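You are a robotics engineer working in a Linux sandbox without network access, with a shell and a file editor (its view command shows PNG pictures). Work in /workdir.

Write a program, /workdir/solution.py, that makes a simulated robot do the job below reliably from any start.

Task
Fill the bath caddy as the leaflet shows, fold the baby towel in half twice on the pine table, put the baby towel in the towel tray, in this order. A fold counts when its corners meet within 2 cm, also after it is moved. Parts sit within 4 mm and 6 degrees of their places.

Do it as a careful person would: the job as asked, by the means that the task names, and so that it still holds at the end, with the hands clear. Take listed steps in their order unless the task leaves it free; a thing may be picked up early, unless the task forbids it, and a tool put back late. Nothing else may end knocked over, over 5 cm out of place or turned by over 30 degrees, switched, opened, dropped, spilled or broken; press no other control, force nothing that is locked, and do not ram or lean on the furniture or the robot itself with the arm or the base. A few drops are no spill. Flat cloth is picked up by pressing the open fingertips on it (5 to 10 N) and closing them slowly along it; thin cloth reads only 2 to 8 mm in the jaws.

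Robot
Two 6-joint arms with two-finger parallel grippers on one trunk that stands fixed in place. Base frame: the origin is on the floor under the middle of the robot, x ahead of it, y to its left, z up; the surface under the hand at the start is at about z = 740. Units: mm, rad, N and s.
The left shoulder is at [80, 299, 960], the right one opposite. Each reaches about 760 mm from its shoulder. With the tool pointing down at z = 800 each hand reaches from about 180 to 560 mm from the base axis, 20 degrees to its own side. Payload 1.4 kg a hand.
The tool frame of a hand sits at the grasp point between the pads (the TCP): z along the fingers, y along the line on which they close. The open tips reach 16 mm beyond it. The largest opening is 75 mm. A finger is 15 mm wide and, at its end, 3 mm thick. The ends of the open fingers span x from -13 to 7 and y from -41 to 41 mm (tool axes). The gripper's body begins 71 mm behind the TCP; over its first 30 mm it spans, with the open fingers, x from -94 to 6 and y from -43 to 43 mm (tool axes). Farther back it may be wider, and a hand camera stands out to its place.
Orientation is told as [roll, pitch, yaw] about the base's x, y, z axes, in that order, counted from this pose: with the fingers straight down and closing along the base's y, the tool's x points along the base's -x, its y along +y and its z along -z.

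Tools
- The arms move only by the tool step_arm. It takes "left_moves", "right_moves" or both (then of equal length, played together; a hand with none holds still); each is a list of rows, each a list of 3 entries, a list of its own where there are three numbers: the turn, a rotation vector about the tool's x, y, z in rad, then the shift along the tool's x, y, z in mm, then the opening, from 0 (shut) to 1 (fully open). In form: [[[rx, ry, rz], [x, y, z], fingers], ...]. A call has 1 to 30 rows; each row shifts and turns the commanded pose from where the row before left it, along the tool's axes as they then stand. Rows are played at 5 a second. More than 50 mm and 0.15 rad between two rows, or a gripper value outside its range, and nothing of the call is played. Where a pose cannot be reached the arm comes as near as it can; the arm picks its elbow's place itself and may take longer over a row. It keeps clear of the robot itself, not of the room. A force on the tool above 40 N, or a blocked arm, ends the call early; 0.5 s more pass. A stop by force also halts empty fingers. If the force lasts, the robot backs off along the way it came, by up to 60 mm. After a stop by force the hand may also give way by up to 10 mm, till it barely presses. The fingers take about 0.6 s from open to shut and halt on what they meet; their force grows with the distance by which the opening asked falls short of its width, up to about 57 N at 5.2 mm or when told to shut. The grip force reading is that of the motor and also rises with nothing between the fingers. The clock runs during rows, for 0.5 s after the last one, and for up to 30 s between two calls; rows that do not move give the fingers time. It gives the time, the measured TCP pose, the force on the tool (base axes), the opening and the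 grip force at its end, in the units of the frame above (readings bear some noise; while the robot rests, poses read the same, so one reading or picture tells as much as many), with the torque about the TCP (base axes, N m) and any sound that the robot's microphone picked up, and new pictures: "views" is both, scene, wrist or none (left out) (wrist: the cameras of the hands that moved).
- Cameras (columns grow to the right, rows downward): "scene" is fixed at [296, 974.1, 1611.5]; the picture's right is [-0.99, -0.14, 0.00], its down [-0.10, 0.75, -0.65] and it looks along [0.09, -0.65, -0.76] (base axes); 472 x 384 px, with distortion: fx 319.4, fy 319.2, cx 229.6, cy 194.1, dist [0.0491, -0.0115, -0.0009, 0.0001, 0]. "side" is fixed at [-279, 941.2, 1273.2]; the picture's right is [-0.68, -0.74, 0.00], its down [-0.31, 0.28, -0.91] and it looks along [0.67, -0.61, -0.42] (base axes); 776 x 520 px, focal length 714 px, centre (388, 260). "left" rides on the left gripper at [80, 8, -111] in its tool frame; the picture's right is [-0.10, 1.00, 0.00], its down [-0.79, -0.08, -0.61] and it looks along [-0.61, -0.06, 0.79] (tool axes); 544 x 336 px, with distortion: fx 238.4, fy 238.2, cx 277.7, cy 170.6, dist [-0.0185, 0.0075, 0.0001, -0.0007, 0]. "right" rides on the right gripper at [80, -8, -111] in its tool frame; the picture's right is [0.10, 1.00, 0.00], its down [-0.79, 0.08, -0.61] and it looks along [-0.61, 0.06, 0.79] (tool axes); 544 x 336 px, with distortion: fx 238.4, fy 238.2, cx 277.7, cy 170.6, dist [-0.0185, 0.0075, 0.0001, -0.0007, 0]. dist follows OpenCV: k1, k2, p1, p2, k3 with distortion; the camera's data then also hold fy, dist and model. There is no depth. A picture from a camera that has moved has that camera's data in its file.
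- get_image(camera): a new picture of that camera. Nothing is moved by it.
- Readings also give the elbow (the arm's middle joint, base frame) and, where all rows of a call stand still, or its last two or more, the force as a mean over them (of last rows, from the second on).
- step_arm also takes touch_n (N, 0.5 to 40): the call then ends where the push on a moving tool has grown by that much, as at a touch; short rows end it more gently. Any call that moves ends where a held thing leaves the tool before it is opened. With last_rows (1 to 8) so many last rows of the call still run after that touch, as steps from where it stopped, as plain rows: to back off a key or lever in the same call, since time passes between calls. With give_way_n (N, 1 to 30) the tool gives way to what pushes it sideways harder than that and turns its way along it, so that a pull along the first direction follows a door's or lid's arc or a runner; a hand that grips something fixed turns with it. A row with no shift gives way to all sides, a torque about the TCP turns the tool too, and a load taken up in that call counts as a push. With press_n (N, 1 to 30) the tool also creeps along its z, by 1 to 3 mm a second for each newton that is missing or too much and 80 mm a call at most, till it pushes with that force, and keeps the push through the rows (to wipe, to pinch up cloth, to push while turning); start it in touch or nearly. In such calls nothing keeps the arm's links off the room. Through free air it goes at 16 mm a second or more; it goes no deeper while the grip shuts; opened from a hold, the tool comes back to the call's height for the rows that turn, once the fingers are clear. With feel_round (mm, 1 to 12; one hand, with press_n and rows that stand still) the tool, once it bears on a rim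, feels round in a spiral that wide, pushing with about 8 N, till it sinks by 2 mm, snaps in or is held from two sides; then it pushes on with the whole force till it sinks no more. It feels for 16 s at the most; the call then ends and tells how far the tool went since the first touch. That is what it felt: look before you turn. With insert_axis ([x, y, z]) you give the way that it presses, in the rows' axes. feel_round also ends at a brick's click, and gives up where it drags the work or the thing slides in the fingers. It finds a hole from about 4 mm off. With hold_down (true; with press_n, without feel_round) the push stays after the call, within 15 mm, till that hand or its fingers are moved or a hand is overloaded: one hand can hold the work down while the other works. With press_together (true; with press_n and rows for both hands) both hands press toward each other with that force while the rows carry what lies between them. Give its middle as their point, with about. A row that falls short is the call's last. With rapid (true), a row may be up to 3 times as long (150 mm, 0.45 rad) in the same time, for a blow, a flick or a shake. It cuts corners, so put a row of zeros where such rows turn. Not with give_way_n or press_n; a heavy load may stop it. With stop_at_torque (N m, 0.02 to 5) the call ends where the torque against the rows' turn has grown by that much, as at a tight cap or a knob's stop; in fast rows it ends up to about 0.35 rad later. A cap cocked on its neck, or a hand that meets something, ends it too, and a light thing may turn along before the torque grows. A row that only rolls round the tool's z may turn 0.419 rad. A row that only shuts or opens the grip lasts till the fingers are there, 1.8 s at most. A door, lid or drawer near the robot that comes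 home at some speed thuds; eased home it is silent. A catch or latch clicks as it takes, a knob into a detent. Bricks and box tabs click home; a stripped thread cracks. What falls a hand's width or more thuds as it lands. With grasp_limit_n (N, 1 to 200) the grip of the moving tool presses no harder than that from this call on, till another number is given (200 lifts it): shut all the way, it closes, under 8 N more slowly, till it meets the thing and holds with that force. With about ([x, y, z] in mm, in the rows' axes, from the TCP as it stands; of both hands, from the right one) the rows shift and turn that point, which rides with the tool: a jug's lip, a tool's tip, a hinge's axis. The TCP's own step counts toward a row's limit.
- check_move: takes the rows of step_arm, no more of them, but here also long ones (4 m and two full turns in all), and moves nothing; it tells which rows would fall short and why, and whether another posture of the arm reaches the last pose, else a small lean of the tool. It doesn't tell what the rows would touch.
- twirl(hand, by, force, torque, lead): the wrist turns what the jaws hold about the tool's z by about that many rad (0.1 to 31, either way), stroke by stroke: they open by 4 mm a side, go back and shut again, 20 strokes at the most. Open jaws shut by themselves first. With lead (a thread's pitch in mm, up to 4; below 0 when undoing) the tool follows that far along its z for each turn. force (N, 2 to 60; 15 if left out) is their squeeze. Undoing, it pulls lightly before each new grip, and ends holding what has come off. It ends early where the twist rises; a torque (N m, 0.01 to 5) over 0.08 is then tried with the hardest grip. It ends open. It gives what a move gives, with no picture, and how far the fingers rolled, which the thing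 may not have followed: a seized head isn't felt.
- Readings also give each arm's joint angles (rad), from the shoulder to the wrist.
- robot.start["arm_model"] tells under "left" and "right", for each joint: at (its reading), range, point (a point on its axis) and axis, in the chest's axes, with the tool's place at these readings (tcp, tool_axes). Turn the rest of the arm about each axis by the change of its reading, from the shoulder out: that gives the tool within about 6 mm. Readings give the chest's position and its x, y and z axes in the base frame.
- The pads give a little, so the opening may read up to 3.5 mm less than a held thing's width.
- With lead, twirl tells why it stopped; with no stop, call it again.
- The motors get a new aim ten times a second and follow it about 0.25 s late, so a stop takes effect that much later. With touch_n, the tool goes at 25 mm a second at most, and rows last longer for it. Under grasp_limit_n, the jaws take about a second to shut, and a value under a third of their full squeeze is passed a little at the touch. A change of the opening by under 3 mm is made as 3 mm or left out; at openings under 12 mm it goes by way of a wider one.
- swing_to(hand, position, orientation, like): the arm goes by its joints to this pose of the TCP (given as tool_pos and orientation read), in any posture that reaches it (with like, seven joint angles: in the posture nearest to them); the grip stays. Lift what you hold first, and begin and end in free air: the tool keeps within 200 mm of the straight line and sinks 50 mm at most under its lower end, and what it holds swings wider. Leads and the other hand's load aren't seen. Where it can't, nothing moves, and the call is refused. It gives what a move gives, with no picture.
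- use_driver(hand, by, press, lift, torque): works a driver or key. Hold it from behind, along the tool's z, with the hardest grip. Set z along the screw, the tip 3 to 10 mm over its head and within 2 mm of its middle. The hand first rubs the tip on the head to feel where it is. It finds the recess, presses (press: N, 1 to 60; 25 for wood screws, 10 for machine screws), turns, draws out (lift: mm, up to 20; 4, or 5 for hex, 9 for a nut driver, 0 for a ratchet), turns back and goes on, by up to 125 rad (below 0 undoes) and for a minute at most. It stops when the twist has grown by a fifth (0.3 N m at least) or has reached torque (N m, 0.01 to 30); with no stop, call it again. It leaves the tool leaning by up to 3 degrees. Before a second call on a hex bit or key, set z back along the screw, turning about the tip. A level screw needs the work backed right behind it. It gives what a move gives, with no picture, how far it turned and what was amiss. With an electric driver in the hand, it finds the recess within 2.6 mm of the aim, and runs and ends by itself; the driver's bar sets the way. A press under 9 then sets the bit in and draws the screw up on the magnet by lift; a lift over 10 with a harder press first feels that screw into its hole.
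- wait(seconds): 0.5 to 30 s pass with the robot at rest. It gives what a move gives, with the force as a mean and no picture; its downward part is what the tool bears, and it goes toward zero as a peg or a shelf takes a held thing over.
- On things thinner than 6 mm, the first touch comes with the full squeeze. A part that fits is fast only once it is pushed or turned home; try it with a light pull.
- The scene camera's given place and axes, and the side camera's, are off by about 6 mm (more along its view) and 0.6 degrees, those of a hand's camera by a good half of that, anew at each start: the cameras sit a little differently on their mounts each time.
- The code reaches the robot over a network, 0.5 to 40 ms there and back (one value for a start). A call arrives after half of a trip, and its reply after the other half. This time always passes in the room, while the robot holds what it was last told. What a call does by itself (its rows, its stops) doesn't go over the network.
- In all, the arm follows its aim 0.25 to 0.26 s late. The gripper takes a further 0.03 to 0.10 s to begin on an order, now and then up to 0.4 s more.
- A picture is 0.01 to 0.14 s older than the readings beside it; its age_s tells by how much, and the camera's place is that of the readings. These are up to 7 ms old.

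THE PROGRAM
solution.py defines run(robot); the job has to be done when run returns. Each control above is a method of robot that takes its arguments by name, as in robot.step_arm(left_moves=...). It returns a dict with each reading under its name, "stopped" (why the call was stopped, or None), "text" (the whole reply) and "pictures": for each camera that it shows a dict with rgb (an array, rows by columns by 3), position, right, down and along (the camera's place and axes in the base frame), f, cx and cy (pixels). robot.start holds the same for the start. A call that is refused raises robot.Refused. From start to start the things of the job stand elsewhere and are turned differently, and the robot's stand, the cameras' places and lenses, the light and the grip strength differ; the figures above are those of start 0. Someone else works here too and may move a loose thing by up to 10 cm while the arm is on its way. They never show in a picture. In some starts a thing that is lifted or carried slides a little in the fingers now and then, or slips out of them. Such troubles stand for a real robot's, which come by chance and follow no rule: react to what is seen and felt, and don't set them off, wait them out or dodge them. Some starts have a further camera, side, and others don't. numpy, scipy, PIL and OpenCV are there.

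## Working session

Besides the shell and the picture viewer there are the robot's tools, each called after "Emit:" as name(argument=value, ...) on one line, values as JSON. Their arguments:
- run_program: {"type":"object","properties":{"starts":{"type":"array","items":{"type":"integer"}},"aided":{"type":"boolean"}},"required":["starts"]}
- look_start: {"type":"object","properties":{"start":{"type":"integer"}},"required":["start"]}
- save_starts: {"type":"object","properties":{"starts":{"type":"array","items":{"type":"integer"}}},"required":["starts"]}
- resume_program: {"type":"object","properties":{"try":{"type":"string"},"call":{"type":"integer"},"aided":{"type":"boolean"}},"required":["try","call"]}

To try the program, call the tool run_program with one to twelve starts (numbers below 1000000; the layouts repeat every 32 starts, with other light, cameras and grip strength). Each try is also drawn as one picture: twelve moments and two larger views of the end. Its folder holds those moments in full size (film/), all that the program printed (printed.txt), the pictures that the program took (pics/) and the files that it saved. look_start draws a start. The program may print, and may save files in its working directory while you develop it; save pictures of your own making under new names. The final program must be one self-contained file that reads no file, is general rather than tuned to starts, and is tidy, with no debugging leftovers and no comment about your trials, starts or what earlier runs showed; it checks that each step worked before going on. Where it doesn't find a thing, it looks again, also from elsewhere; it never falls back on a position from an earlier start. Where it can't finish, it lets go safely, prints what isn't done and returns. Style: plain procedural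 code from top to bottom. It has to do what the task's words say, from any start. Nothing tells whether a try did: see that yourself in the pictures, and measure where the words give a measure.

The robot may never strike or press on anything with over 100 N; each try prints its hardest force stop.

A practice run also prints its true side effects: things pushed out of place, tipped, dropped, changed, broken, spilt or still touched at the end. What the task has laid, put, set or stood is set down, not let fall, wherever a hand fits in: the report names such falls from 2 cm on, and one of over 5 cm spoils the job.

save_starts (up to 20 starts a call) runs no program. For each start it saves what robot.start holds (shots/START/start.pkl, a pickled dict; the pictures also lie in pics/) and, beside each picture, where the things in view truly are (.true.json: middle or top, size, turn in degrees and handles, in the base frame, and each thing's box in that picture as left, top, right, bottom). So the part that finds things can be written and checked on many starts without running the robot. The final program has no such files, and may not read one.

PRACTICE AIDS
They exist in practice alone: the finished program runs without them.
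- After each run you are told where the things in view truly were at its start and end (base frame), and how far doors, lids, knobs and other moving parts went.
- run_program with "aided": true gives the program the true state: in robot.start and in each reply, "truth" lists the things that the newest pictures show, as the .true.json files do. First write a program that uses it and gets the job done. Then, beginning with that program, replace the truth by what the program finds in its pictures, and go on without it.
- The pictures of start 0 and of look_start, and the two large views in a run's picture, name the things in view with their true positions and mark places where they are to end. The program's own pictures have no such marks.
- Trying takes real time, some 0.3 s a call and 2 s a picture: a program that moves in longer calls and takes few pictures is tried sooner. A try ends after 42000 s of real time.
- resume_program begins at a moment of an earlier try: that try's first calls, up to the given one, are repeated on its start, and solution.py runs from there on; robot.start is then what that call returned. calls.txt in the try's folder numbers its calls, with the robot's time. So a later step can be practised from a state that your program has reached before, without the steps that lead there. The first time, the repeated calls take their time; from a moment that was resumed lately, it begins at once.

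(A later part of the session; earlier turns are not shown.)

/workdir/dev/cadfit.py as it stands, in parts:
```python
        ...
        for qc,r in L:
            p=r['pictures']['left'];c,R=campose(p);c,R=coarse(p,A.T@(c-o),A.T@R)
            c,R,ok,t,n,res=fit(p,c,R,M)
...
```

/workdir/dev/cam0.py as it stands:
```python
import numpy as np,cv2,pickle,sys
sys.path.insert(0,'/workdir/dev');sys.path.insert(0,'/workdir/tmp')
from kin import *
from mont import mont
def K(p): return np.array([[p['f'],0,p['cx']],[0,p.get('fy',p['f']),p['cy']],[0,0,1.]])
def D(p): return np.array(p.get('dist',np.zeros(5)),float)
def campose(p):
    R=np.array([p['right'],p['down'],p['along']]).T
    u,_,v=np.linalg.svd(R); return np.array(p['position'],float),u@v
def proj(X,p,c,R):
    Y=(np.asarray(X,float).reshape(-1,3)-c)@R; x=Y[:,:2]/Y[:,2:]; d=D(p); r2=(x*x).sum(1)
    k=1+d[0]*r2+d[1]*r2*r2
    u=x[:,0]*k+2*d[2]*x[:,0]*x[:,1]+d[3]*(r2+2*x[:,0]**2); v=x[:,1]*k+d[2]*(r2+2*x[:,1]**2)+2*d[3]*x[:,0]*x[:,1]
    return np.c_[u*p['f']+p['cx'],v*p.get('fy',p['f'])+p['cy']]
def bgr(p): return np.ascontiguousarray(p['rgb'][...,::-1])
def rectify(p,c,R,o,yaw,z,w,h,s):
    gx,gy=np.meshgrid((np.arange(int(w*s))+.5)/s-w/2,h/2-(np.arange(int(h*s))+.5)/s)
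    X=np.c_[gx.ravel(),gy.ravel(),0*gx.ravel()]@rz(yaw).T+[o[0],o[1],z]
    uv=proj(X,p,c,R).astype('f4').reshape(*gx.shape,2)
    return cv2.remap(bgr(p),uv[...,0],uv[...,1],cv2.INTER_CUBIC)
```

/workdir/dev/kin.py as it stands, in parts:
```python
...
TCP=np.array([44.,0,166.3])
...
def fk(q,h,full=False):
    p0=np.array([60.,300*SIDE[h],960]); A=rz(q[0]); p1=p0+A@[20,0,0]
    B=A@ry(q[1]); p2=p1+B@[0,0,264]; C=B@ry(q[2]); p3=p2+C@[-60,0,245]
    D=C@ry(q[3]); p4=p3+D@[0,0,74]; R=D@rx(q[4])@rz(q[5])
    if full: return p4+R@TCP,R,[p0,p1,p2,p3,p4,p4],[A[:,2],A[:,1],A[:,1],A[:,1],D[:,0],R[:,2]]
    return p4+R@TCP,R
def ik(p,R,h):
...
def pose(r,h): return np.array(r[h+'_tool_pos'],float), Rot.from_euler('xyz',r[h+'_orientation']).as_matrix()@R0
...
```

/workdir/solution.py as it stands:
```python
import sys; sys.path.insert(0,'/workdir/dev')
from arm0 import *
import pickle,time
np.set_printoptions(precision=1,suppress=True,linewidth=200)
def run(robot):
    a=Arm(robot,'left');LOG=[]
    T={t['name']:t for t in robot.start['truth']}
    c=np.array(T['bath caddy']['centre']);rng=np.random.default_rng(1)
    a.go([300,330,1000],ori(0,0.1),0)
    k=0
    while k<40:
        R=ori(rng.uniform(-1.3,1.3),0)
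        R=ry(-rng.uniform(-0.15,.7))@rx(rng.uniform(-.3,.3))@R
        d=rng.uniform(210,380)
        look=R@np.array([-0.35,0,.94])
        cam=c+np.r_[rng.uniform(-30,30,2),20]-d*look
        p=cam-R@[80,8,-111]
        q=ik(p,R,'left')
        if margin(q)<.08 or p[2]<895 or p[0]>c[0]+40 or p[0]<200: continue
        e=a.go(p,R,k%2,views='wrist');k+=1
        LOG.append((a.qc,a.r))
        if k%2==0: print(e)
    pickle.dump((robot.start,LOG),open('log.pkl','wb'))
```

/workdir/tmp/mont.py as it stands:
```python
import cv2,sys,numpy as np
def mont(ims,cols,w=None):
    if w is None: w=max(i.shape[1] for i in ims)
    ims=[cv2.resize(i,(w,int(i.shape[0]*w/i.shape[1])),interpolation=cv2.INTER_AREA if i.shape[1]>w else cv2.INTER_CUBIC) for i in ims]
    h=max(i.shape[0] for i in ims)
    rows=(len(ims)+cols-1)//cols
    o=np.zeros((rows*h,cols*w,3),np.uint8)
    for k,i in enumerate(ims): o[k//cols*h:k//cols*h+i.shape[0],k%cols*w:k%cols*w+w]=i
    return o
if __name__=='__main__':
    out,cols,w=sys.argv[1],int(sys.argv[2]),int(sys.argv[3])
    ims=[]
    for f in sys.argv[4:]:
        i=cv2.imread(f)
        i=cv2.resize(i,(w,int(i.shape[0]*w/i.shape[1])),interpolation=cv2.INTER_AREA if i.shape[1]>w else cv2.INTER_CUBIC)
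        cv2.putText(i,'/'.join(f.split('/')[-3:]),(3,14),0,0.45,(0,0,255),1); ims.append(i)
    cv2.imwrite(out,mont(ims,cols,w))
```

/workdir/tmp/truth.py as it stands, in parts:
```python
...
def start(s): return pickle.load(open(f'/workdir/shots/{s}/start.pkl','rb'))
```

```bash
cd /workdir
cd dev; python3 - <<'E'
from cam0 import *
np.set_printoptions(precision=2,suppress=True,linewidth=200)
def jac(q,h='left'):
    p,R,P,A=fk(q,h,True); return np.array([np.r_[np.cross(A[j],p-P[j])*1e-3,A[j]] for j in range(6)]).T
def grav(q):
    p,R,P,A=fk(q,'left',True)
    ms=[(1.0,(P[1]+P[2])/2,1),(1.0,(P[2]+P[3])/2,2),(.4,(P[3]+P[4])/2,3),(.9,P[4]+R@[0,0,60],5)]
    return np.array([sum(m*9.81e-3*np.cross(x-P[j],[0,0,-1])@A[j] for m,x,k in ms if k>=j) for j in range(6)])
for s in (0,9,11):
    st,L=pickle.load(open(f'/workdir/runs/006_start{s}/log.pkl','rb'))
    E=[];T=[];G=[]
    for qc,r in L:
        q=ik(*pose(r,'left'),'left');E.append(qc-q);T.append(jac(q).T@np.r_[r['left_force'],r['left_ft_torque']]);G.append(grav(q))
    E,T,G=map(np.array,(E,T,G))
    for j in range(6):
        A=np.c_[E[:,j],np.ones(len(E)),G[:,j]];x=np.linalg.lstsq(A,T[:,j],rcond=None)[0]
        e=E[::2,j]*1e3;g=G[::2,j];sg=np.sign(e);B=np.c_[sg,sg*abs(g),np.ones(len(e)),g];y=np.linalg.lstsq(B,e,rcond=None)[0]
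        print(s,j,'kp,c,g',x,'res',(A@x-T[:,j]).std().round(3),'| band',y,(B@y-e).std().round(1),'g range',G[:,j].min().round(1),G[:,j].max().round(1),'pos',np.median(e[e>0]).round(),'neg',np.median(e[e<0]).round())
E
ls -l --time-style=full-iso /workdir/runs/006_start*/printed.txt /workdir/runs/006_start*/solution.py
```

```text
0 0 kp,c,g [-54.92   0.22   0.  ] res 0.483 | band [6.37 0.   1.75 0.  ] 2.7 g range 0.0 0.0 pos 8.0 neg -4.0
0 1 kp,c,g [39.26 -0.73  0.17] res 0.548 | band [ 2.67  3.18  4.7  -1.52] 4.4 g range 3.0 10.0 pos 21.0 neg -26.0
0 2 kp,c,g [-129.05   11.66   -2.21] res 0.756 | band [ 19.91   0.65  93.53 -18.45] 5.6 g range 4.5 5.1 pos 27.0 neg -16.0
0 3 kp,c,g [65.07  1.73 -1.78] res 1.402 | band [ 25.94  -8.33 -13.74  16.45] 4.7 g range 0.0 0.8 pos 14.0 neg -28.0
0 4 kp,c,g [1.55 0.01 0.13] res 0.147 | band [ 18.3   -8.54  -1.94 -39.94] 6.3 g range -0.2 0.1 pos 21.0 neg -20.0
0 5 kp,c,g [-7.4  -0.07 -0.  ] res 0.281 | band [20.22 -0.   -0.17 -0.  ] 2.9 g range -0.0 0.0 pos 20.0 neg -20.0
9 0 kp,c,g [-51.9    0.17   0.  ] res 0.393 | band [6.7  0.   0.46 0.  ] 2.7 g range 0.0 0.0 pos 7.0 neg -6.0
9 1 kp,c,g [33.23 -0.22  0.11] res 0.37 | band [ 9.6   2.21 -4.73 -0.21] 4.6 g range 1.4 8.7 pos 17.0 neg -22.0
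9 2 kp,c,g [-112.61    9.23   -1.77] res 0.953 | band [  1.28   3.91 -32.99   7.45] 6.7 g range 4.4 5.2 pos 22.0 neg -15.0
9 3 kp,c,g [43.44  1.33 -2.02] res 1.195 | band [ 27.91  -8.46 -10.58  17.58] 11.9 g range -0.1 0.8 pos 21.0 neg -27.0
9 4 kp,c,g [1.75 0.04 0.02] res 0.231 | band [ 20.86 -23.97  -0.27 -22.05] 5.2 g range -0.2 0.1 pos 23.0 neg -20.0
9 5 kp,c,g [-9.39 -0.06  0.  ] res 0.252 | band [20.92  0.    2.28 -0.  ] 4.1 g range -0.0 0.0 pos 21.0 neg -19.0
11 0 kp,c,g [-45.66   0.11   0.  ] res 0.492 | band [6.77 0.   2.88 0.  ] 2.0 g range 0.0 0.0 pos 9.0 neg -3.0
11 1 kp,c,g [32.23 -0.74  0.15] res 0.908 | band [ 9.82  2.47 -7.28 -0.06] 2.8 g range 4.1 10.4 pos 23.0 neg -37.0
11 2 kp,c,g [-135.58    1.98   -0.33] res 1.04 | band [ 50.16  -5.85 -15.92   2.97] 6.2 g range 4.5 5.1 pos 20.0 neg -23.0
11 3 kp,c,g [78.64  1.42 -0.96] res 0.947 | band [ 29.8   -6.21   3.08 -11.01] 6.6 g range 0.2 0.8 pos 27.0 neg -29.0
11 4 kp,c,g [-0.27  0.06  0.22] res 0.168 | band [ 25.34 -45.62   4.55 -22.  ] 3.1 g range -0.2 0.2 pos 27.0 neg -19.0
11 5 kp,c,g [-6.6  -0.05  0.  ] res 0.308 | band [21.14 -0.    4.39  0.  ] 4.4 g range -0.0 0.0 pos 26.0 neg -16.0
-rw-r--r-- 1 agent agent 694 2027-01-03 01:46:36.833538057 +0000 /workdir/runs/006_start0/printed.txt
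-rw-r--r-- 1 agent agent 886 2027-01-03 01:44:38.807250309 +0000 /workdir/runs/006_start0/solution.py
-rw-r--r-- 1 agent agent 658 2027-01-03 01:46:31.241537821 +0000 /workdir/runs/006_start11/printed.txt
-rw-r--r-- 1 agent agent 886 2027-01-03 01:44:39.255216180 +0000 /workdir/runs/006_start11/solution.py
-rw-r--r-- 1 agent agent 676 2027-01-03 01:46:38.233538116 +0000 /workdir/runs/006_start9/printed.txt
-rw-r--r-- 1 agent agent 886 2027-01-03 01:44:38.881319072 +0000 /workdir/runs/006_start9/solution.py
```

```bash
cd /workdir; mkdir -p src; cat > src/p0_head.py <<'E'
"""Fill the bath caddy, fold the baby towel twice and lay it in the towel tray.

Both arms are first calibrated on the caddy with their hand cameras. After that every
thing is measured in a picture just before it is gripped, in the hand, and in its place.
Units are mm and rad, in the base frame.
"""
from types import SimpleNamespace as Record

import cv2
import numpy as np
from scipy.optimize import least_squares
from scipy.spatial.transform import Rotation

TABLE = 740.0
UP = np.array([0.0, 0.0, 1.0])


class Trouble(Exception):
    """A step did not work out; the text says why."""

E
cat > src/p1_arm.py <<'E'

# ---------------------------------------------------------------- kinematics

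DOWNWARD = np.diag([-1.0, 1.0, -1.0])
WRIST_TO_TCP = np.array([44.0, 0.0, 166.3])
FOREARM = np.hypot(60.0, 245.0)
JOINT_LOW = np.array([-1.9, -1.535, 0.035, -1.535, -1.535, -2.059])
JOINT_HIGH = np.array([1.9, 2.059, 3.054, 1.535, 1.535, 2.059])


def rot_x(a):
    c, s = np.cos(a), np.sin(a)
    return np.array([[1, 0, 0], [0, c, -s], [0, s, c]])


def rot_y(a):
    c, s = np.cos(a), np.sin(a)
    return np.array([[c, 0, s], [0, 1, 0], [-s, 0, c]])


def rot_z(a):
    c, s = np.cos(a), np.sin(a)
    return np.array([[c, -s, 0], [s, c, 0], [0, 0, 1]])


def rot(vector):
    return cv2.Rodrigues(np.array(vector, float))[0]


def rot_vector(R):
    return Rotation.from_matrix(R).as_rotvec()


def wrap(a, period=2 * np.pi):
    return (a + period / 2) % period - period / 2


def yaw_of(R):
    return np.arctan2(R[1, 0], R[0, 0])


def tool_axes(yaw, lean=0.0):
    """Fingers closing level, across the direction yaw, with their tips leaning toward it."""
    return rot_z(yaw) @ rot_y(-lean) @ DOWNWARD


def shoulder(arm):
    return np.array([60.0, 300.0 * arm.side, 960.0])


def heading(arm, point):
    return np.arctan2(point[1] - 300.0 * arm.side, point[0] - 60.0)


def chain(arm, q):
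    """The tool's pose, and a point on and the direction of each joint's axis."""
    base = rot_z(q[0])
    upper = base @ rot_y(q[1])
    fore = upper @ rot_y(q[2])
    hand = fore @ rot_y(q[3])
    R = hand @ rot_x(q[4]) @ rot_z(q[5])
    points = shoulder(arm) + np.cumsum(
        [np.zeros(3), base[:, 0] * 20, upper[:, 2] * 264, fore @ [-60, 0, 245], hand[:, 2] * 74, np.zeros(3)], 0)
    axes = np.array([UP, base[:, 1], base[:, 1], base[:, 1], hand[:, 0], R[:, 2]])
    return points[5] + R @ WRIST_TO_TCP, R, points, axes


def forward(arm, q):
    return chain(arm, q)[:2]


def inverse(arm, p, R):
    """Joint angles for a tool pose, or None beyond the arm's length."""
    w = p - R @ WRIST_TO_TCP - shoulder(arm)
    turn = np.arctan2(w[1], w[0])
    M = rot_z(-turn) @ R
    pitch = np.arctan2(M[0, 2], M[2, 2]) % (2 * np.pi)
    N = rot_y(-pitch) @ M
    u, v = np.hypot(w[0], w[1]) - 20 - 74 * np.sin(pitch), w[2] - 74 * np.cos(pitch)
    c = (u * u + v * v - 264 ** 2 - FOREARM ** 2) / (2 * 264 * FOREARM)
    if abs(c) > 1:
        return None
    bend = np.arccos(c)
    q1 = np.arctan2(u, v) - np.arctan2(FOREARM * np.sin(bend), 264 + FOREARM * np.cos(bend))
    q2 = bend + np.arctan2(60, 245)
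    return np.array([turn, q1, q2, pitch - q1 - q2, np.arctan2(-N[1, 2], N[2, 2]), np.arctan2(-N[0, 1], N[0, 0])])


def motors_for(arm, p, R):
    """Motor angles that bring the calibrated tool to a pose, or None."""
    q = inverse(arm, np.asarray(p, float), R)
    return None if q is None else q - arm.offsets


def slack(q):
    """How far a posture is from the ends of the joints and from the stretched elbow."""
    if q is None:
        return -1.0
    return min((q - JOINT_LOW).min(), (JOINT_HIGH - q).min(), (q[2] - 0.42) / 2)


def reaches(arm, p, R, margin=0.04):
    return slack(motors_for(arm, p, R)) > margin


# -------------------------------------------------------------------- motion
# Each joint sticks until its command leads it by a certain angle. That lead is
# added to the commands, and learnt anew from the readings wherever the arm stops.

GEAR_PLAY = np.array([0.33, 0.07, 0.035, 0.055, 0.09, 0.12])


def read_pose(reply, hand):
    R = Rotation.from_euler("xyz", reply[hand + "_orientation"]).as_matrix() @ DOWNWARD
    return np.array(reply[hand + "_tool_pos"], float), R


def take_readings(arm, reply):
    arm.q = inverse(arm, *read_pose(reply, arm.hand))
    arm.width = reply[arm.hand + "_gripper_width"]


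def new_arm(robot, hand):
    arm = Record(robot=robot, hand=hand, side=1 if hand == "left" else -1, grip=1.0,
                 offsets=np.zeros(6), drift=np.zeros(6), leads=None)
    take_readings(arm, robot.start)
    arm.command = arm.q.copy()
    p, R = read_pose(robot.start, hand)
    view = view_of(robot.start["pictures"][hand])
    arm.mount = arm.given_mount = (R.T @ (view.p - p), R.T @ view.R)
    return arm


def gear_angles(arm):
    """The motor angles less the play that the motors' pull takes up."""
    return arm.q - GEAR_PLAY * np.clip(arm.command - arm.q - arm.drift, -0.03, 0.03) * [0.35, 1, 1, 1, 1, 1] * [2.5, 1, 1, 1, 1, 1]


def tool_pose(arm):
    return forward(arm, gear_angles(arm) + arm.offsets)


def usual_leads(arm, q):
    """The leads at which the joints begin to turn backward (row 0) and forward (row 1)."""
    reach = np.linalg.norm((chain(arm, q)[2][4] - shoulder(arm))[:2])
    band = np.array([6.5, 6 + 0.048 * reach, 21, 22, 20, 18]) * 1e-3
    middle = np.array([0, -4, 1, -2, 0, 0]) * 1e-3 + arm.drift
    return np.array([middle - band, middle + band])


def play(plans, **options):
    """Send lists of (joint command, opening), one list of equal length for each (arm, list) pair."""
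    rows = {arm.hand + "_moves": [] for arm, _ in plans}
    sent = []
    for k in range(len(plans[0][1])):
        goals = [np.clip(steps[k][0], JOINT_LOW + 0.002, JOINT_HIGH - 0.002) for _, steps in plans]
        starts = [sent[-1][i] if sent else arm.command for i, (arm, _) in enumerate(plans)]
        parts = 1
        for (arm, _), a, b in zip(plans, starts, goals):
            (pa, Ra), (pb, Rb) = forward(arm, a), forward(arm, b)
            parts = max(parts, int(np.linalg.norm(pb - pa) / 44) + 1, int(np.linalg.norm(rot_vector(Ra.T @ Rb)) / 0.13) + 1)
        for n in range(parts):
            sent.append([a + (b - a) * (n + 1) / parts for a, b in zip(starts, goals)])
            for (arm, steps), a, b in zip(plans, starts, goals):
                (pa, Ra), (pb, Rb) = forward(arm, a + (b - a) * n / parts), forward(arm, a + (b - a) * (n + 1) / parts)
                rows[arm.hand + "_moves"].append(
                    [rot_vector(Ra.T @ Rb).tolist(), (Ra.T @ (pb - pa)).tolist(), float(steps[k][1])])
    for first in range(0, len(sent), 30):
        reply = plans[0][0].robot.step_arm(**{key: value[first:first + 30] for key, value in rows.items()}, **options)
        last = min(first + 30, len(sent)) - 1
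        for i, (arm, _) in enumerate(plans):
            take_readings(arm, reply)
            arm.command, arm.grip = sent[last][i], rows[arm.hand + "_moves"][last][2]
        if reply["stopped"]:
            for arm, _ in plans:
                arm.command, arm.drift, arm.leads = arm.q.copy(), np.zeros(6), None
            raise Trouble("the arm was stopped: " + str(reply["stopped"]))
    return reply


def with_leads(arm, postures):
    """Commands that make the joints follow a list of postures."""
    lead, at, commands = arm.command - arm.q, arm.q.copy(), []
    for q in postures:
        near = arm.leads is not None and np.abs(q - arm.q).max() < 0.15
        leads = arm.leads if near else usual_leads(arm, q)
        moves = np.abs(q - at) > 0.0012
        lead = np.where(moves, np.where(q > at, leads[1], leads[0]), lead)
        at = np.where(moves, q, at)
        commands.append(at + lead)
    return commands


def learn_leads(arm, before, goal):
    """After a move in free air, each joint that had to turn stands at the edge of its sticking band."""
    usual = usual_leads(arm, arm.q)
    if arm.leads is None or np.abs(goal - before).max() > 0.15:
        arm.leads = usual.copy()
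    lead = arm.command - arm.q
    for j in np.flatnonzero(np.abs(goal - before) > 0.0012):
        way = int(goal[j] > before[j])
        arm.leads[way, j] = np.clip(lead[j], usual[way, j] - 0.02, usual[way, j] + 0.02)


def line(arm, start, end, step, about=np.zeros(3)):
    """Postures on the straight way between two tool poses; about is the tool's point that goes straight."""
    (pa, Ra), (pb, Rb) = start, end
    a, b = pa + Ra @ about, np.asarray(pb, float) + Rb @ about
    turn = rot_vector(Ra.T @ Rb)
    count = int(max(np.linalg.norm(b - a) / step, np.linalg.norm(turn) / (step * 0.004))) + 1
    postures = []
    for k in range(1, count + 1):
        R = Ra @ rot(turn * k / count)
        postures.append(motors_for(arm, a + (b - a) * k / count - R @ about, R))
    if min(slack(q) for q in postures) < -0.02:
        raise Trouble("a pose is out of reach")
    return postures


def follow(arm, postures, rest=1):
    """Run through the postures and come to rest near the last."""
    commands = with_leads(arm, postures)
    far = np.abs(postures[-1] - arm.q).max() > 0.15
    play([(arm, [(q, arm.grip) for q in commands + commands[-1:] * rest])])
    if far:
        arm.leads = None


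def settle(arm, p, R, within=1.0, about=np.zeros(3), tries=8):
    """Correct in small steps till the tool's point about is where the pose puts it. Gives the error left."""
    aim = np.asarray(p, float) + R @ about
    for attempt in range(tries + 1):
        at, axes_now, points, axes = chain(arm, gear_angles(arm) + arm.offsets)
        point = at + axes_now @ about
        miss, twist = aim - point, rot_vector(R @ axes_now.T)
        level = np.linalg.norm(twist) < 0.006 + 0.006 * within
        if attempt == tries or (np.linalg.norm(miss) < within and level):
            return miss
        J = np.vstack([np.cross(axes, point - points).T, axes.T])
        if level:
            step = np.r_[np.linalg.solve(J[:3, :3].T @ J[:3, :3] + 100 * np.eye(3), J[:3, :3].T @ miss), 0, 0, 0]
        else:
            step = np.linalg.solve(J.T @ (J * np.c_[[1, 1, 1, 4e4, 4e4, 4e4]]) + 20 * np.eye(6), J.T @ np.r_[miss, twist * 4e4])
        nudge(arm, step)


def nudge(arm, step):
    """Turn the joints by a small step."""
    if arm.leads is None:
        arm.leads = usual_leads(arm, arm.q)
    before, lead = arm.q.copy(), arm.command - arm.q
    edge = np.where(step > 0, arm.leads[1], arm.leads[0])
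    edge = lead + np.where((edge - lead) * step > 0, 0.9 * (edge - lead), 0)
    command = np.where(np.abs(step) > 0.0005, before + step + edge, arm.command)
    play([(arm, [(command, arm.grip)] * 2)])
    learn_leads(arm, before, before + step)


def move(arm, p, R, within=2.0, step=30.0, about=np.zeros(3)):
    """Go straight to a pose."""
    follow(arm, line(arm, tool_pose(arm), (p, R), step, about))
    return settle(arm, p, R, within, about)


def set_fingers(arm, opening, rows=1, **options):
    """Go to an opening in mm, evenly over so many rows."""
    grips = np.linspace(min(arm.grip, max(arm.width, opening) / 75), opening / 75, rows + 1)[1:].clip(0, 1)
    play([(arm, [(arm.command, g) for g in [*grips, grips[-1]]])], **options)

E
cat > src/p2_cam.py <<'E'

# ------------------------------------------------------------------- cameras

def view_of(picture):
    u, _, vt = np.linalg.svd(np.array([picture["right"], picture["down"], picture["along"]], float).T)
    return Record(rgb=np.ascontiguousarray(picture["rgb"]), p=np.array(picture["position"], float), R=u @ vt,
                  focal=np.array([picture["f"], picture.get("fy", picture["f"])], float),
                  centre=np.array([picture["cx"], picture["cy"]], float),
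                  dist=np.array(picture.get("dist", np.zeros(5)), float),
                  hidden=np.zeros(picture["rgb"].shape[:2], bool))


def project(view, points, pose=None):
    """Pixels of points; those behind or far beside the camera land far outside the picture."""
    p, R = pose or (view.p, view.R)
    local = (np.reshape(points, (-1, 3)) - p) @ R
    depth = np.maximum(local[:, 2], 1.0)
    x, y = local[:, 0] / depth, local[:, 1] / depth
    k1, k2, p1, p2 = view.dist[:4]
    r2 = np.minimum(x * x + y * y, 2.5)
    k = 1 + k1 * r2 + k2 * r2 * r2
    xy = np.c_[x * (k + 2 * p1 * y.clip(-2, 2) + 2 * p2 * x.clip(-2, 2)) + p2 * r2,
               y * (k + 2 * p1 * y.clip(-2, 2) + 2 * p2 * x.clip(-2, 2)) + p1 * r2]
    return xy.clip(-30, 30) * view.focal + view.centre


def on_level(view, pixels, z):
    """Where the rays through pixels meet the height z."""
    K = np.array([[view.focal[0], 0, view.centre[0]], [0, view.focal[1], view.centre[1]], [0, 0, 1]])
    xy = cv2.undistortPoints(np.reshape(pixels, (-1, 1, 2)).astype(float), K, view.dist)[:, 0]
    rays = np.c_[xy, np.ones(len(xy))] @ view.R.T
    return view.p + rays * ((z - view.p[2]) / np.minimum(rays[:, 2], -0.02))[:, None]


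def sample(image, pixels):
    """Values of a float image between its pixels."""
    grid = np.reshape(pixels, (len(pixels), -1, 2)).astype(np.float32)
    values = cv2.remap(image, grid[..., 0], grid[..., 1], cv2.INTER_LINEAR, borderMode=cv2.BORDER_REPLICATE)
    return values.reshape(np.shape(pixels)[:-1] + image.shape[2:])


def in_sight(view, pixels, border=3):
    height, width = view.hidden.shape
    col, row = np.moveaxis(np.asarray(pixels), -1, 0)
    inside = (col >= border) & (col < width - border) & (row >= border) & (row < height - border)
    return inside & ~view.hidden[row.clip(0, height - 1).astype(int), col.clip(0, width - 1).astype(int)]


def from_above(view, image, centre, size, z, scale):
    """The image as a map of the level z (rows along y, columns along x), and where that is in sight."""
    x, y = np.meshgrid(*(centre[k] + (np.arange(int(size[k] / scale)) - (int(size[k] / scale) - 1) / 2) * scale for k in (0, 1)))
    pixels = project(view, np.stack([x, y, np.full_like(x, z)], -1)).reshape(*x.shape, 2)
    return sample(image, pixels), in_sight(view, pixels, 1)


def gripper_mask(rgb):
    """The pixels of the black gripper, which reaches into the picture from below."""
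    soft = cv2.GaussianBlur(rgb, (5, 5), 0).astype(np.float32)
    light, spread = soft.max(2), soft.max(2) - soft.min(2)
    limit = 0.42 * np.percentile(light[:len(light) // 2], 70)
    dark = cv2.morphologyEx(((light < limit) & (spread < 0.45 * limit)).astype(np.uint8), cv2.MORPH_OPEN, np.ones((3, 3)))
    labels = cv2.connectedComponents(dark)[1]
    counts = np.bincount(labels[-30:, labels.shape[1] // 3:-labels.shape[1] // 3].ravel(), minlength=2)
    return cv2.dilate((labels == counts[1:].argmax() + 1).astype(np.uint8), np.ones((7, 7))) > 0


def look(arm):
    """A new picture of the hand's camera, with its calibrated pose."""
    view = view_of(arm.robot.get_image(camera=arm.hand)["pictures"][arm.hand])
    R = view.R @ arm.given_mount[1].T
    arm.q = inverse(arm, view.p - R @ arm.given_mount[0], R)
    view.angles, view.tool = gear_angles(arm), tool_pose(arm)
    view.p, view.R = view.tool[0] + view.tool[1] @ arm.mount[0], view.tool[1] @ arm.mount[1]
    view.hidden = gripper_mask(view.rgb)
    return view


def shifted(pose, change):
    """A pose moved by change: a shift, and a turn in mrad about its own origin."""
    return pose[0] + change[:3], rot(np.multiply(change[3:6], 1e-3)) @ pose[1]


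def robust_step(J, residuals, scale, prior, prior_offset):
    """The Gauss-Newton step under a Cauchy loss, and its information matrix."""
    step = np.zeros(J.shape[1])
    for _ in range(6):
        weights = 1 / (1 + ((residuals + J @ step) / scale) ** 2) / scale ** 2
        information = J.T @ (J * weights[:, None])
        step = -np.linalg.solve(information + prior, J.T @ (weights * residuals) + prior @ prior_offset)
    return step, information


def strongest(profiles, offsets):
    """The place and height of each profile's peak; the height is 0 where it lies at an end."""
    best = profiles.argmax(1)
    k, i = best.clip(1, len(offsets) - 2), np.arange(len(best))
    a, b, c = profiles[i, k - 1], profiles[i, k], profiles[i, k + 1]
    place = offsets[k] + (offsets[1] - offsets[0]) * np.clip((a - c) / (2 * (a - 2 * b + c) - 1e-6), -1, 1)
    return place, np.where(best == k, b, 0)


# ----------------------------------------------------------------- the caddy
# Its frame: the middle of its foot, x toward the small holes, y toward the bottles' row.

CADDY_HOLES = [(-101, 40, 21), (-45, 40, 19.5), (11, 40, 18), (67, 40, 16), (116, 37, 7.25), (116, -35, 8.25)]


def caddy_edges():
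    """Points on the caddy's upper edges, the way to their bright side, and the walls that must face away."""
    points, bright, wall = [], [], []
    for x, y, radius in CADDY_HOLES:
        for a in np.linspace(0, 2 * np.pi, 24 if radius > 10 else 14, endpoint=False):
            points.append([x + radius * np.cos(a), y + radius * np.sin(a), 40])
            bright.append([np.cos(a), np.sin(a), 0])
            wall.append(0)
    for a, b, z, toward, low in [((-133, 71), (133, 71), 40, (0, -1), 0), ((133, -71), (133, 71), 40, (-1, 0), 0),
                                 ((-133, 9), (-133, 71), 40, (1, 0), 0), ((99, -71), (133, -71), 40, (0, 1), 0),
                                 ((-123, 9), (91, 9), 40, (0, 1), 0), ((99, -71), (99, 9), 40, (1, 0), 0),
                                 ((-133, -70.5), (91, -70.5), 33, (0, 1), 1), ((-132.7, -70), (-132.7, -3), 33, (1, 0), 1)]:
        for t in np.linspace(0.06, 0.94, int(np.hypot(*np.subtract(a, b)) / 6.5)):
            points.append([*np.add(np.multiply(a, 1 - t), np.multiply(b, t)), z])
            bright.append([*toward, 0])
            wall.append(low)
    return np.array(points, float), np.array(bright, float), np.array(wall, bool)


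CADDY_EDGES = caddy_edges()


def fit_caddy(view, pose, spread, searches):
    """Fit the caddy's edges from a guess of its pose, whose six errors are about spread (mm, mrad).
    Gives the pose, the share of the edges in sight that agree, their number and the fit's information."""
    points, bright, low_wall = CADDY_EDGES
    image = cv2.GaussianBlur(view.rgb.min(2).astype(np.float32), (0, 0), 0.7)
    prior = np.diag(np.r_[1 / np.square(spread), 6.0])
    change = np.zeros(7)
    for search in searches:
        p, R = shifted(pose, change)
        world, toward = points @ R.T + p, bright @ R.T
        pixels = project(view, world)
        along = project(view, world + 0.2 * np.cross(toward, R[:, 2])) - pixels
        along /= np.linalg.norm(along, axis=1)[:, None] + 1e-9
        normal = np.c_[-along[:, 1], along[:, 0]]
        normal *= np.sign(((project(view, world + 0.2 * toward) - pixels) * normal).sum(1))[:, None]
        offsets = np.arange(-search - 1, search + 1.01, 0.25)
        spots = pixels[:, None] + offsets[:, None] * normal[:, None]
        profiles = sum(sample(image, spots + k * along[:, None]) for k in (-1, 0, 1)) / 3
        found, contrast = strongest(profiles[:, 8:] - profiles[:, :-8], offsets[4:-4])
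        seen = in_sight(view, pixels, 5) & (~low_wall | (((view.p - world) * toward).sum(1) > 0))
        good = seen & (contrast > 12)
        if good.sum() < 25:
            return pose, 0.0, 0, np.zeros((6, 6))
        columns = [((project(view, points[good] @ Rk.T + pk) - pixels[good]) * normal[good]).sum(1) / 0.05
                   for pk, Rk in (shifted(pose, change + 0.05 * e) for e in np.eye(7)[:6])]
        J = np.column_stack(columns + [np.ones(good.sum())])
        step, information = robust_step(J, change[6] - found[good], max(search / 4, 0.4), prior, change)
        residuals = change[6] - found[good] + J @ step
        change += step
    information = information[:6, :6] - np.outer(information[:6, 6], information[6, :6]) / (information[6, 6] + 6)
    agree = int((np.abs(residuals) < 0.7).sum())
    return shifted(pose, change), agree / seen.sum(), agree, information


def caddy_candidates(view, centre, size, yaws):
    """Poses at which a map of the picture looks like the caddy's top, best first."""
    white = cv2.GaussianBlur(view.rgb.min(2).astype(np.float32), (0, 0), 0.8)
    chart, seen = from_above(view, white, centre, size, TABLE + 40, 3.0)
    if seen.sum() < 2000:
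        return []
    chart = np.where(seen, np.maximum(chart, 0.8 * np.median(chart[seen])), np.median(chart[seen])).astype(np.float32)
    found = []
    for yaw in yaws:
        def corners(points):
            return np.int32((np.array(points) @ rot_z(yaw)[:2, :2].T / 3 + 55) * 16)
        template = np.zeros((111, 111), np.float32)
        cv2.fillPoly(template, [corners([(-133, 71), (133, 71), (133, -71), (-133, -71)])], 0.6, shift=4)
        cv2.fillPoly(template, [corners([(-133, 71), (133, 71), (133, -71), (99, -71), (99, 9), (-133, 9)])], 1, shift=4)
        for x, y, radius in CADDY_HOLES:
            cv2.circle(template, corners([(x, y)])[0].tolist(), int(radius * 16 / 3), 0, -1, shift=4)
        _, score, _, (col, row) = cv2.minMaxLoc(cv2.matchTemplate(chart, cv2.GaussianBlur(template, (0, 0), 1), cv2.TM_CCOEFF_NORMED))
        xy = centre[:2] + (np.array([col, row]) + 55 - (np.array(chart.shape[::-1]) - 1) / 2) * 3
        found.append((score, (np.r_[xy, TABLE], rot_z(yaw))))
    return [pose for score, pose in sorted(found, key=lambda item: -item[0]) if score > 0.3]


def search_caddy(view, centre, size, yaws, spread):
    """The best fit of the caddy within a part of the table, or None."""
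    fits = [fit_caddy(view, pose, spread, (12, 9, 6, 6, 4, 3, 2, 2)) for pose in caddy_candidates(view, centre, size, yaws)[:5]]
    fits = [fit for fit in fits if fit[1] > 0.6 and fit[2] > 110]
    return max(fits, key=lambda fit: fit[2]) if fits else None


# --------------------------------------------------------------- calibration

def solve_calibration(arm, shots, caddy, caddy_spread):
    """Joint offsets, the camera's mount and the caddy's place that best explain the fits in shots."""
    working = [inverse(arm, np.array(p), tool_axes(0, 0.2)) for p in ([380, 300 * arm.side, 800.0], [480, 300 * arm.side, 820.0])]

    def unpack(x):
        mount = (arm.given_mount[0] + x[6:9], rot(x[9:12] * 1e-3) @ arm.given_mount[1])
        return x[:6] * 1e-3, mount, shifted(caddy, [x[12], x[13], 0, 0, 0, x[14]])

    def residuals(x):
        offsets, mount, (p, R) = unpack(x)
        out = [x[:6] / [20, 80, 120, 120, 50, 50], x[6:9] / 3.5, x[9:12] / 6.5, x[12:] / caddy_spread]
        out += [(forward(arm, q + offsets)[0] - forward(arm, q)[0]) / 7 for q in working]
        for view, (seen_p, seen_R), weight in shots:
            tool_p, tool_R = forward(arm, view.angles + offsets)
            turn = tool_R @ mount[1] @ view.R.T
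            miss = tool_p + tool_R @ mount[0] + turn @ (seen_p - view.p) - p
            out.append(weight @ np.r_[miss, 1e3 * rot_vector(turn @ seen_R @ R.T)])
        return np.concatenate(out)

    arm.offsets, arm.mount, caddy = unpack(least_squares(residuals, np.zeros(15), loss="soft_l1", f_scale=2.0).x)
    return caddy


def calibration_shot(view, fit):
    doubt = np.linalg.inv(fit[3] + 1e-6 * np.eye(6)) + np.diag(np.square([0.5, 0.5, 0.4, 1.5, 1.5, 1.5]))
    return view, fit[0], np.linalg.cholesky(np.linalg.inv(doubt)).T

E
cat > dev/build.sh <<'E'
#!/bin/bash
# build.sh [tail files...] : concatenates src parts and dev tails into solution.py
cd /workdir; cat src/p*.py "$@" > solution.py; python3 -c "import ast;ast.parse(open('/workdir/solution.py').read())"; cat src/p*.py > dev/lib.py
E
chmod +x dev/build.sh; dev/build.sh
cat > dev/t_cal.py <<'E'
from lib import *
import pickle,time
np.set_printoptions(precision=1,suppress=True,linewidth=200)
for s in (0,9,11):
    st,L=pickle.load(open(f'/workdir/runs/006_start{s}/log.pkl','rb'))
    T=[t for t in st['truth'] if t['name']=='bath caddy'][0]
    rb=Record(start=st);arm=new_arm(rb,'left')
    def lk(k):
        qc,r=L[k];rb.get_image=lambda camera:r;arm.command=qc;return look(arm)
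    t=time.time();out=[]
    for k in range(40):
        v=lk(k);f=search_caddy(v,np.array([520,330.]),(700,750),np.radians(np.arange(0,360,6)),[30,30,25,90,90,90])
        out.append('-' if f is None else '%.2f'%f[1])
    print(s,' '.join(out),time.time()-t)
    shots=[];cad=None
    for k in range(40):
        v=lk(k)
        if cad is None: f=search_caddy(v,np.array([520,330.]),(700,750),np.radians(np.arange(0,360,6)),[30,30,25,90,90,90])
        else: f=fit_caddy(v,cad,[10,10,10,30,30,30],(10,6,4,2,2))
        if f is None or f[1]<.6: print('fail',k);continue
        if cad is None: cad=(np.r_[f[0][0][:2],TABLE],rot_z(yaw_of(f[0][1])))
        e=np.r_[f[0][0]-cad[0],1e3*rot_vector(f[0][1]@cad[1].T)]
        shots.append(calibration_shot(v,f))
        if k<10 or k==39:
            cad=solve_calibration(arm,shots,cad,[100,100,300])
            print(k,'innov',e,'off',arm.offsets*1e3,'mount',arm.mount[0]-arm.given_mount[0],cad[0][:2]-T['centre'][:2])
E
cd dev; python3 t_cal.py
```

```text
0 1.00 0.95 1.00 1.00 1.00 1.00 1.00 0.99 0.98 1.00 1.00 1.00 1.00 0.97 1.00 1.00 1.00 0.98 1.00 1.00 1.00 1.00 1.00 0.99 1.00 1.00 1.00 1.00 1.00 1.00 1.00 1.00 1.00 1.00 1.00 1.00 0.99 1.00 0.99 1.00 5.496832609176636
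0 innov [ 0.   0.  -9.2  4.9 23.3  0. ] off [ 5.7 -7.6  2.5 -7.9 20.6  8.1] mount [-0.9 -0.3 -1.2] [2.4 2.4]
1 innov [ 0.2 -0.5  1.8 -0.6  2.2  0.6] off [ 6.6  2.9 -9.5 -4.8 24.9 11.5] mount [ 0.6 -2.3 -0.2] [3.9 0.8]
2 innov [-1.6  0.1  1.3 -1.   3.8  1.5] off [  7.8   7.1  -6.5 -14.4  27.9   7.5] mount [ 0.8 -3.3 -2.2] [3.4 1.2]
3 innov [ 1.9 -4.6  0.8 -8.2 -5.6 -2.1] off [  6.7   2.3   0.6 -11.4  24.9  11.5] mount [-1.  -3.4 -1.4] [ 2.9 -0.7]
4 innov [ 0.2 -0.1 -0.3 -1.8  2.9 -3.6] off [  6.8   2.4   0.2 -11.9  24.4  10.2] mount [-1.  -3.4 -1.3] [ 3.3 -0.4]
5 innov [ 0.2 -1.1 -0.  -2.9  6.9 -0.4] off [ 6.5  0.4 -0.1 -9.9 23.7  7.7] mount [-1.  -3.6 -0.6] [ 3.5 -0.4]
6 innov [ 0.7  0.5  0.4 -3.2  3.  -2.6] off [ 6.3 -0.7 -0.1 -9.6 23.   7. ] mount [-1.3 -3.7 -0. ] [ 4.  -0.2]
7 innov [ 0.3 -1.4  0.2 -3.3 -2.9 -0.1] off [ 6.2 -1.1 -0.5 -7.4 23.1  7.8] mount [-1.3 -3.8  0.3] [ 3.7 -0.6]
8 innov [-1.7  0.4  0.6 -0.4  4.1  1.7] off [  6.2  -1.5   3.3 -11.6  23.1   7.4] mount [-1.6 -3.8 -0.5] [ 3.5 -0.5]
9 innov [ 1.   0.1 -0.3 -0.2 -0.7  1.3] off [  6.2  -1.5   3.3 -11.3  23.    7.9] mount [-1.6 -3.7 -0.4] [ 3.5 -0.5]
39 innov [ 0.8  0.1 -0.2 -1.2 -3.8  1. ] off [ 6.5 -0.5  0.2 -7.9 25.3  9.8] mount [-1.5 -4.2 -0.2] [ 3.6 -1.1]
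9 1.00 0.95 0.97 0.95 1.00 0.95 0.95 0.97 0.99 1.00 0.96 0.97 0.98 1.00 0.98 0.97 0.98 1.00 1.00 0.94 - 0.99 0.92 1.00 0.97 1.00 0.94 0.97 0.92 0.97 0.98 0.98 1.00 0.93 0.93 1.00 0.93 0.97 0.96 0.97 5.732163667678833
0 innov [  0.    0.    8.2   5.6 -17.2  -0. ] off [ -2.3   0.3   8.5  -3.2 -12.9 -20.7] mount [0.9 0.3 1.2] [ 3.5 19.4]
1 innov [  4.   -9.8   3.1  -6.8 -20.6   5.8] off [-0.9 -9.5  2.2 46.5  9.  47.9] mount [ 5.2 -1.2  0.8] [-7.8 -0.3]
2 innov [-3.2  0.8 -0.2 -4.   4.4  1.7] off [-1.6  0.5  5.  32.8  5.3 40.2] mount [ 8.4 -2.7 -3.8] [-11.6   1.9]
3 innov [ 2.9 -3.8  1.   3.4 -2.4  0.3] off [-0.9 -9.4 15.8 32.8  7.9 41.4] mount [ 4.9 -2.  -2.9] [-10.8   0.1]
4 innov [-1.1 -0.5 -0.3 -1.5  4.1  1.4] off [ -1.3 -10.4  18.8  30.8   6.4  39.6] mount [ 4.9 -2.  -3.2] [-11.3   0.2]
5 innov [ 0.9 -0.   0.  -5.9  0.1  1.2] off [ -1.3 -10.5  19.8  29.9   6.7  41.9] mount [ 4.8 -2.3 -3.6] [-11.4  -0.1]
6 innov [ 0.7 -0.9 -0.7 -5.  -0.1 -0.7] off [ -1.4 -10.   17.7  31.6   6.   41.7] mount [ 4.9 -2.4 -3.3] [-11.2   0. ]
7 innov [ 0.8  0.5 -0.3 -1.9  0.2  1.8] off [ -1.5 -10.7  17.4  32.2   5.7  41.5] mount [ 4.6 -2.4 -3. ] [-10.9   0.1]
8 innov [ 0.4 -1.   0.2 -2.6 -0.5 -0.3] off [ -1.7 -10.8  17.4  32.9   5.5  42.2] mount [ 4.6 -2.4 -2.9] [-10.9  -0.1]
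9 innov [-1.8  0.3  0.5 -0.6  1.9  1.8] off [ -1.7 -10.5  19.5  30.3   5.5  42.6] mount [ 4.5 -2.2 -3.5] [-11.1   0. ]
39 innov [ 0.4 -0.1 -0.   0.6 -0.7 -2. ] off [ -1.5 -12.2  20.9  31.1   5.5  42.1] mount [ 4.7 -2.2 -3.4] [-11.5   0.1]
11 - 1.00 1.00 1.00 1.00 1.00 0.97 0.99 1.00 1.00 1.00 1.00 1.00 0.98 1.00 1.00 0.99 1.00 1.00 1.00 1.00 1.00 1.00 1.00 1.00 1.00 1.00 1.00 1.00 1.00 1.00 1.00 1.00 0.99 1.00 1.00 1.00 1.00 1.00 - 5.621351480484009
fail 0
1 innov [  0.    0.   20.9 -27.5 -87.9   1.4] off [-13.1  64.5 -86.4 104.3 -39.2  10.7] mount [ 0.7 -0.2  1.5] [4.6 6. ]
2 innov [ -1.6   7.5  -3.7  -3.3 -11.4  -0.4] off [-11.6  44.8 -72.4 121.4 -24.2  49.9] mount [ 8.  -1.8  0.9] [-8.2  1.6]
3 innov [0.1 1.6 4.5 1.2 7.  2.4] off [-10.7  -0.8  10.5  83.7 -18.8  54.8] mount [ 6.5 -2.2 -2.8] [-21.9  -1. ]
4 innov [-0.5 -0.  -1.2 -0.3  4.1  2.2] off [-11.5  -2.3  15.2  80.  -24.   44.2] mount [ 6.1 -2.  -3.4] [-22.3   0.6]
5 innov [ 1.1  1.4  0.2 -3.9 -0.8 -1. ] off [-12.   -5.3  13.3  83.9 -27.8  37.6] mount [ 5.2 -1.8 -1.5] [-21.2   2. ]
6 innov [ 0.2 -1.6  0.5 -4.4 -0.3 -1.3] off [-12.5  -5.9  11.9  87.  -27.6  39.6] mount [ 5.3 -1.7 -0.7] [-21.2   1.4]
7 innov [-0.4 -0.2  0.5 -3.6  3.4 -0.5] off [-12.8  -6.3  12.2  87.1 -28.   40.6] mount [ 5.6 -1.6 -0.6] [-21.3   1.3]
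8 innov [ 6.  -5.2  1.2  0.  -4.  -7.6] off [-12.8   4.9  -1.4  90.5 -28.9  37.3] mount [ 5.3 -1.5 -1.2] [-18.8   1.6]
9 innov [-0.4 -0.3  0.7  0.8  1.7  4. ] off [-12.8   3.8   0.8  89.1 -29.1  37.4] mount [ 5.3 -1.4 -1.2] [-19.1   1.6]
39 innov [0.2 0.1 1.9 0.4 3.5 2.8] off [-12.1   9.5 -16.5 101.5 -26.6  44.8] mount [ 5.7 -1.6  1.3] [-16.5   0.5]
```

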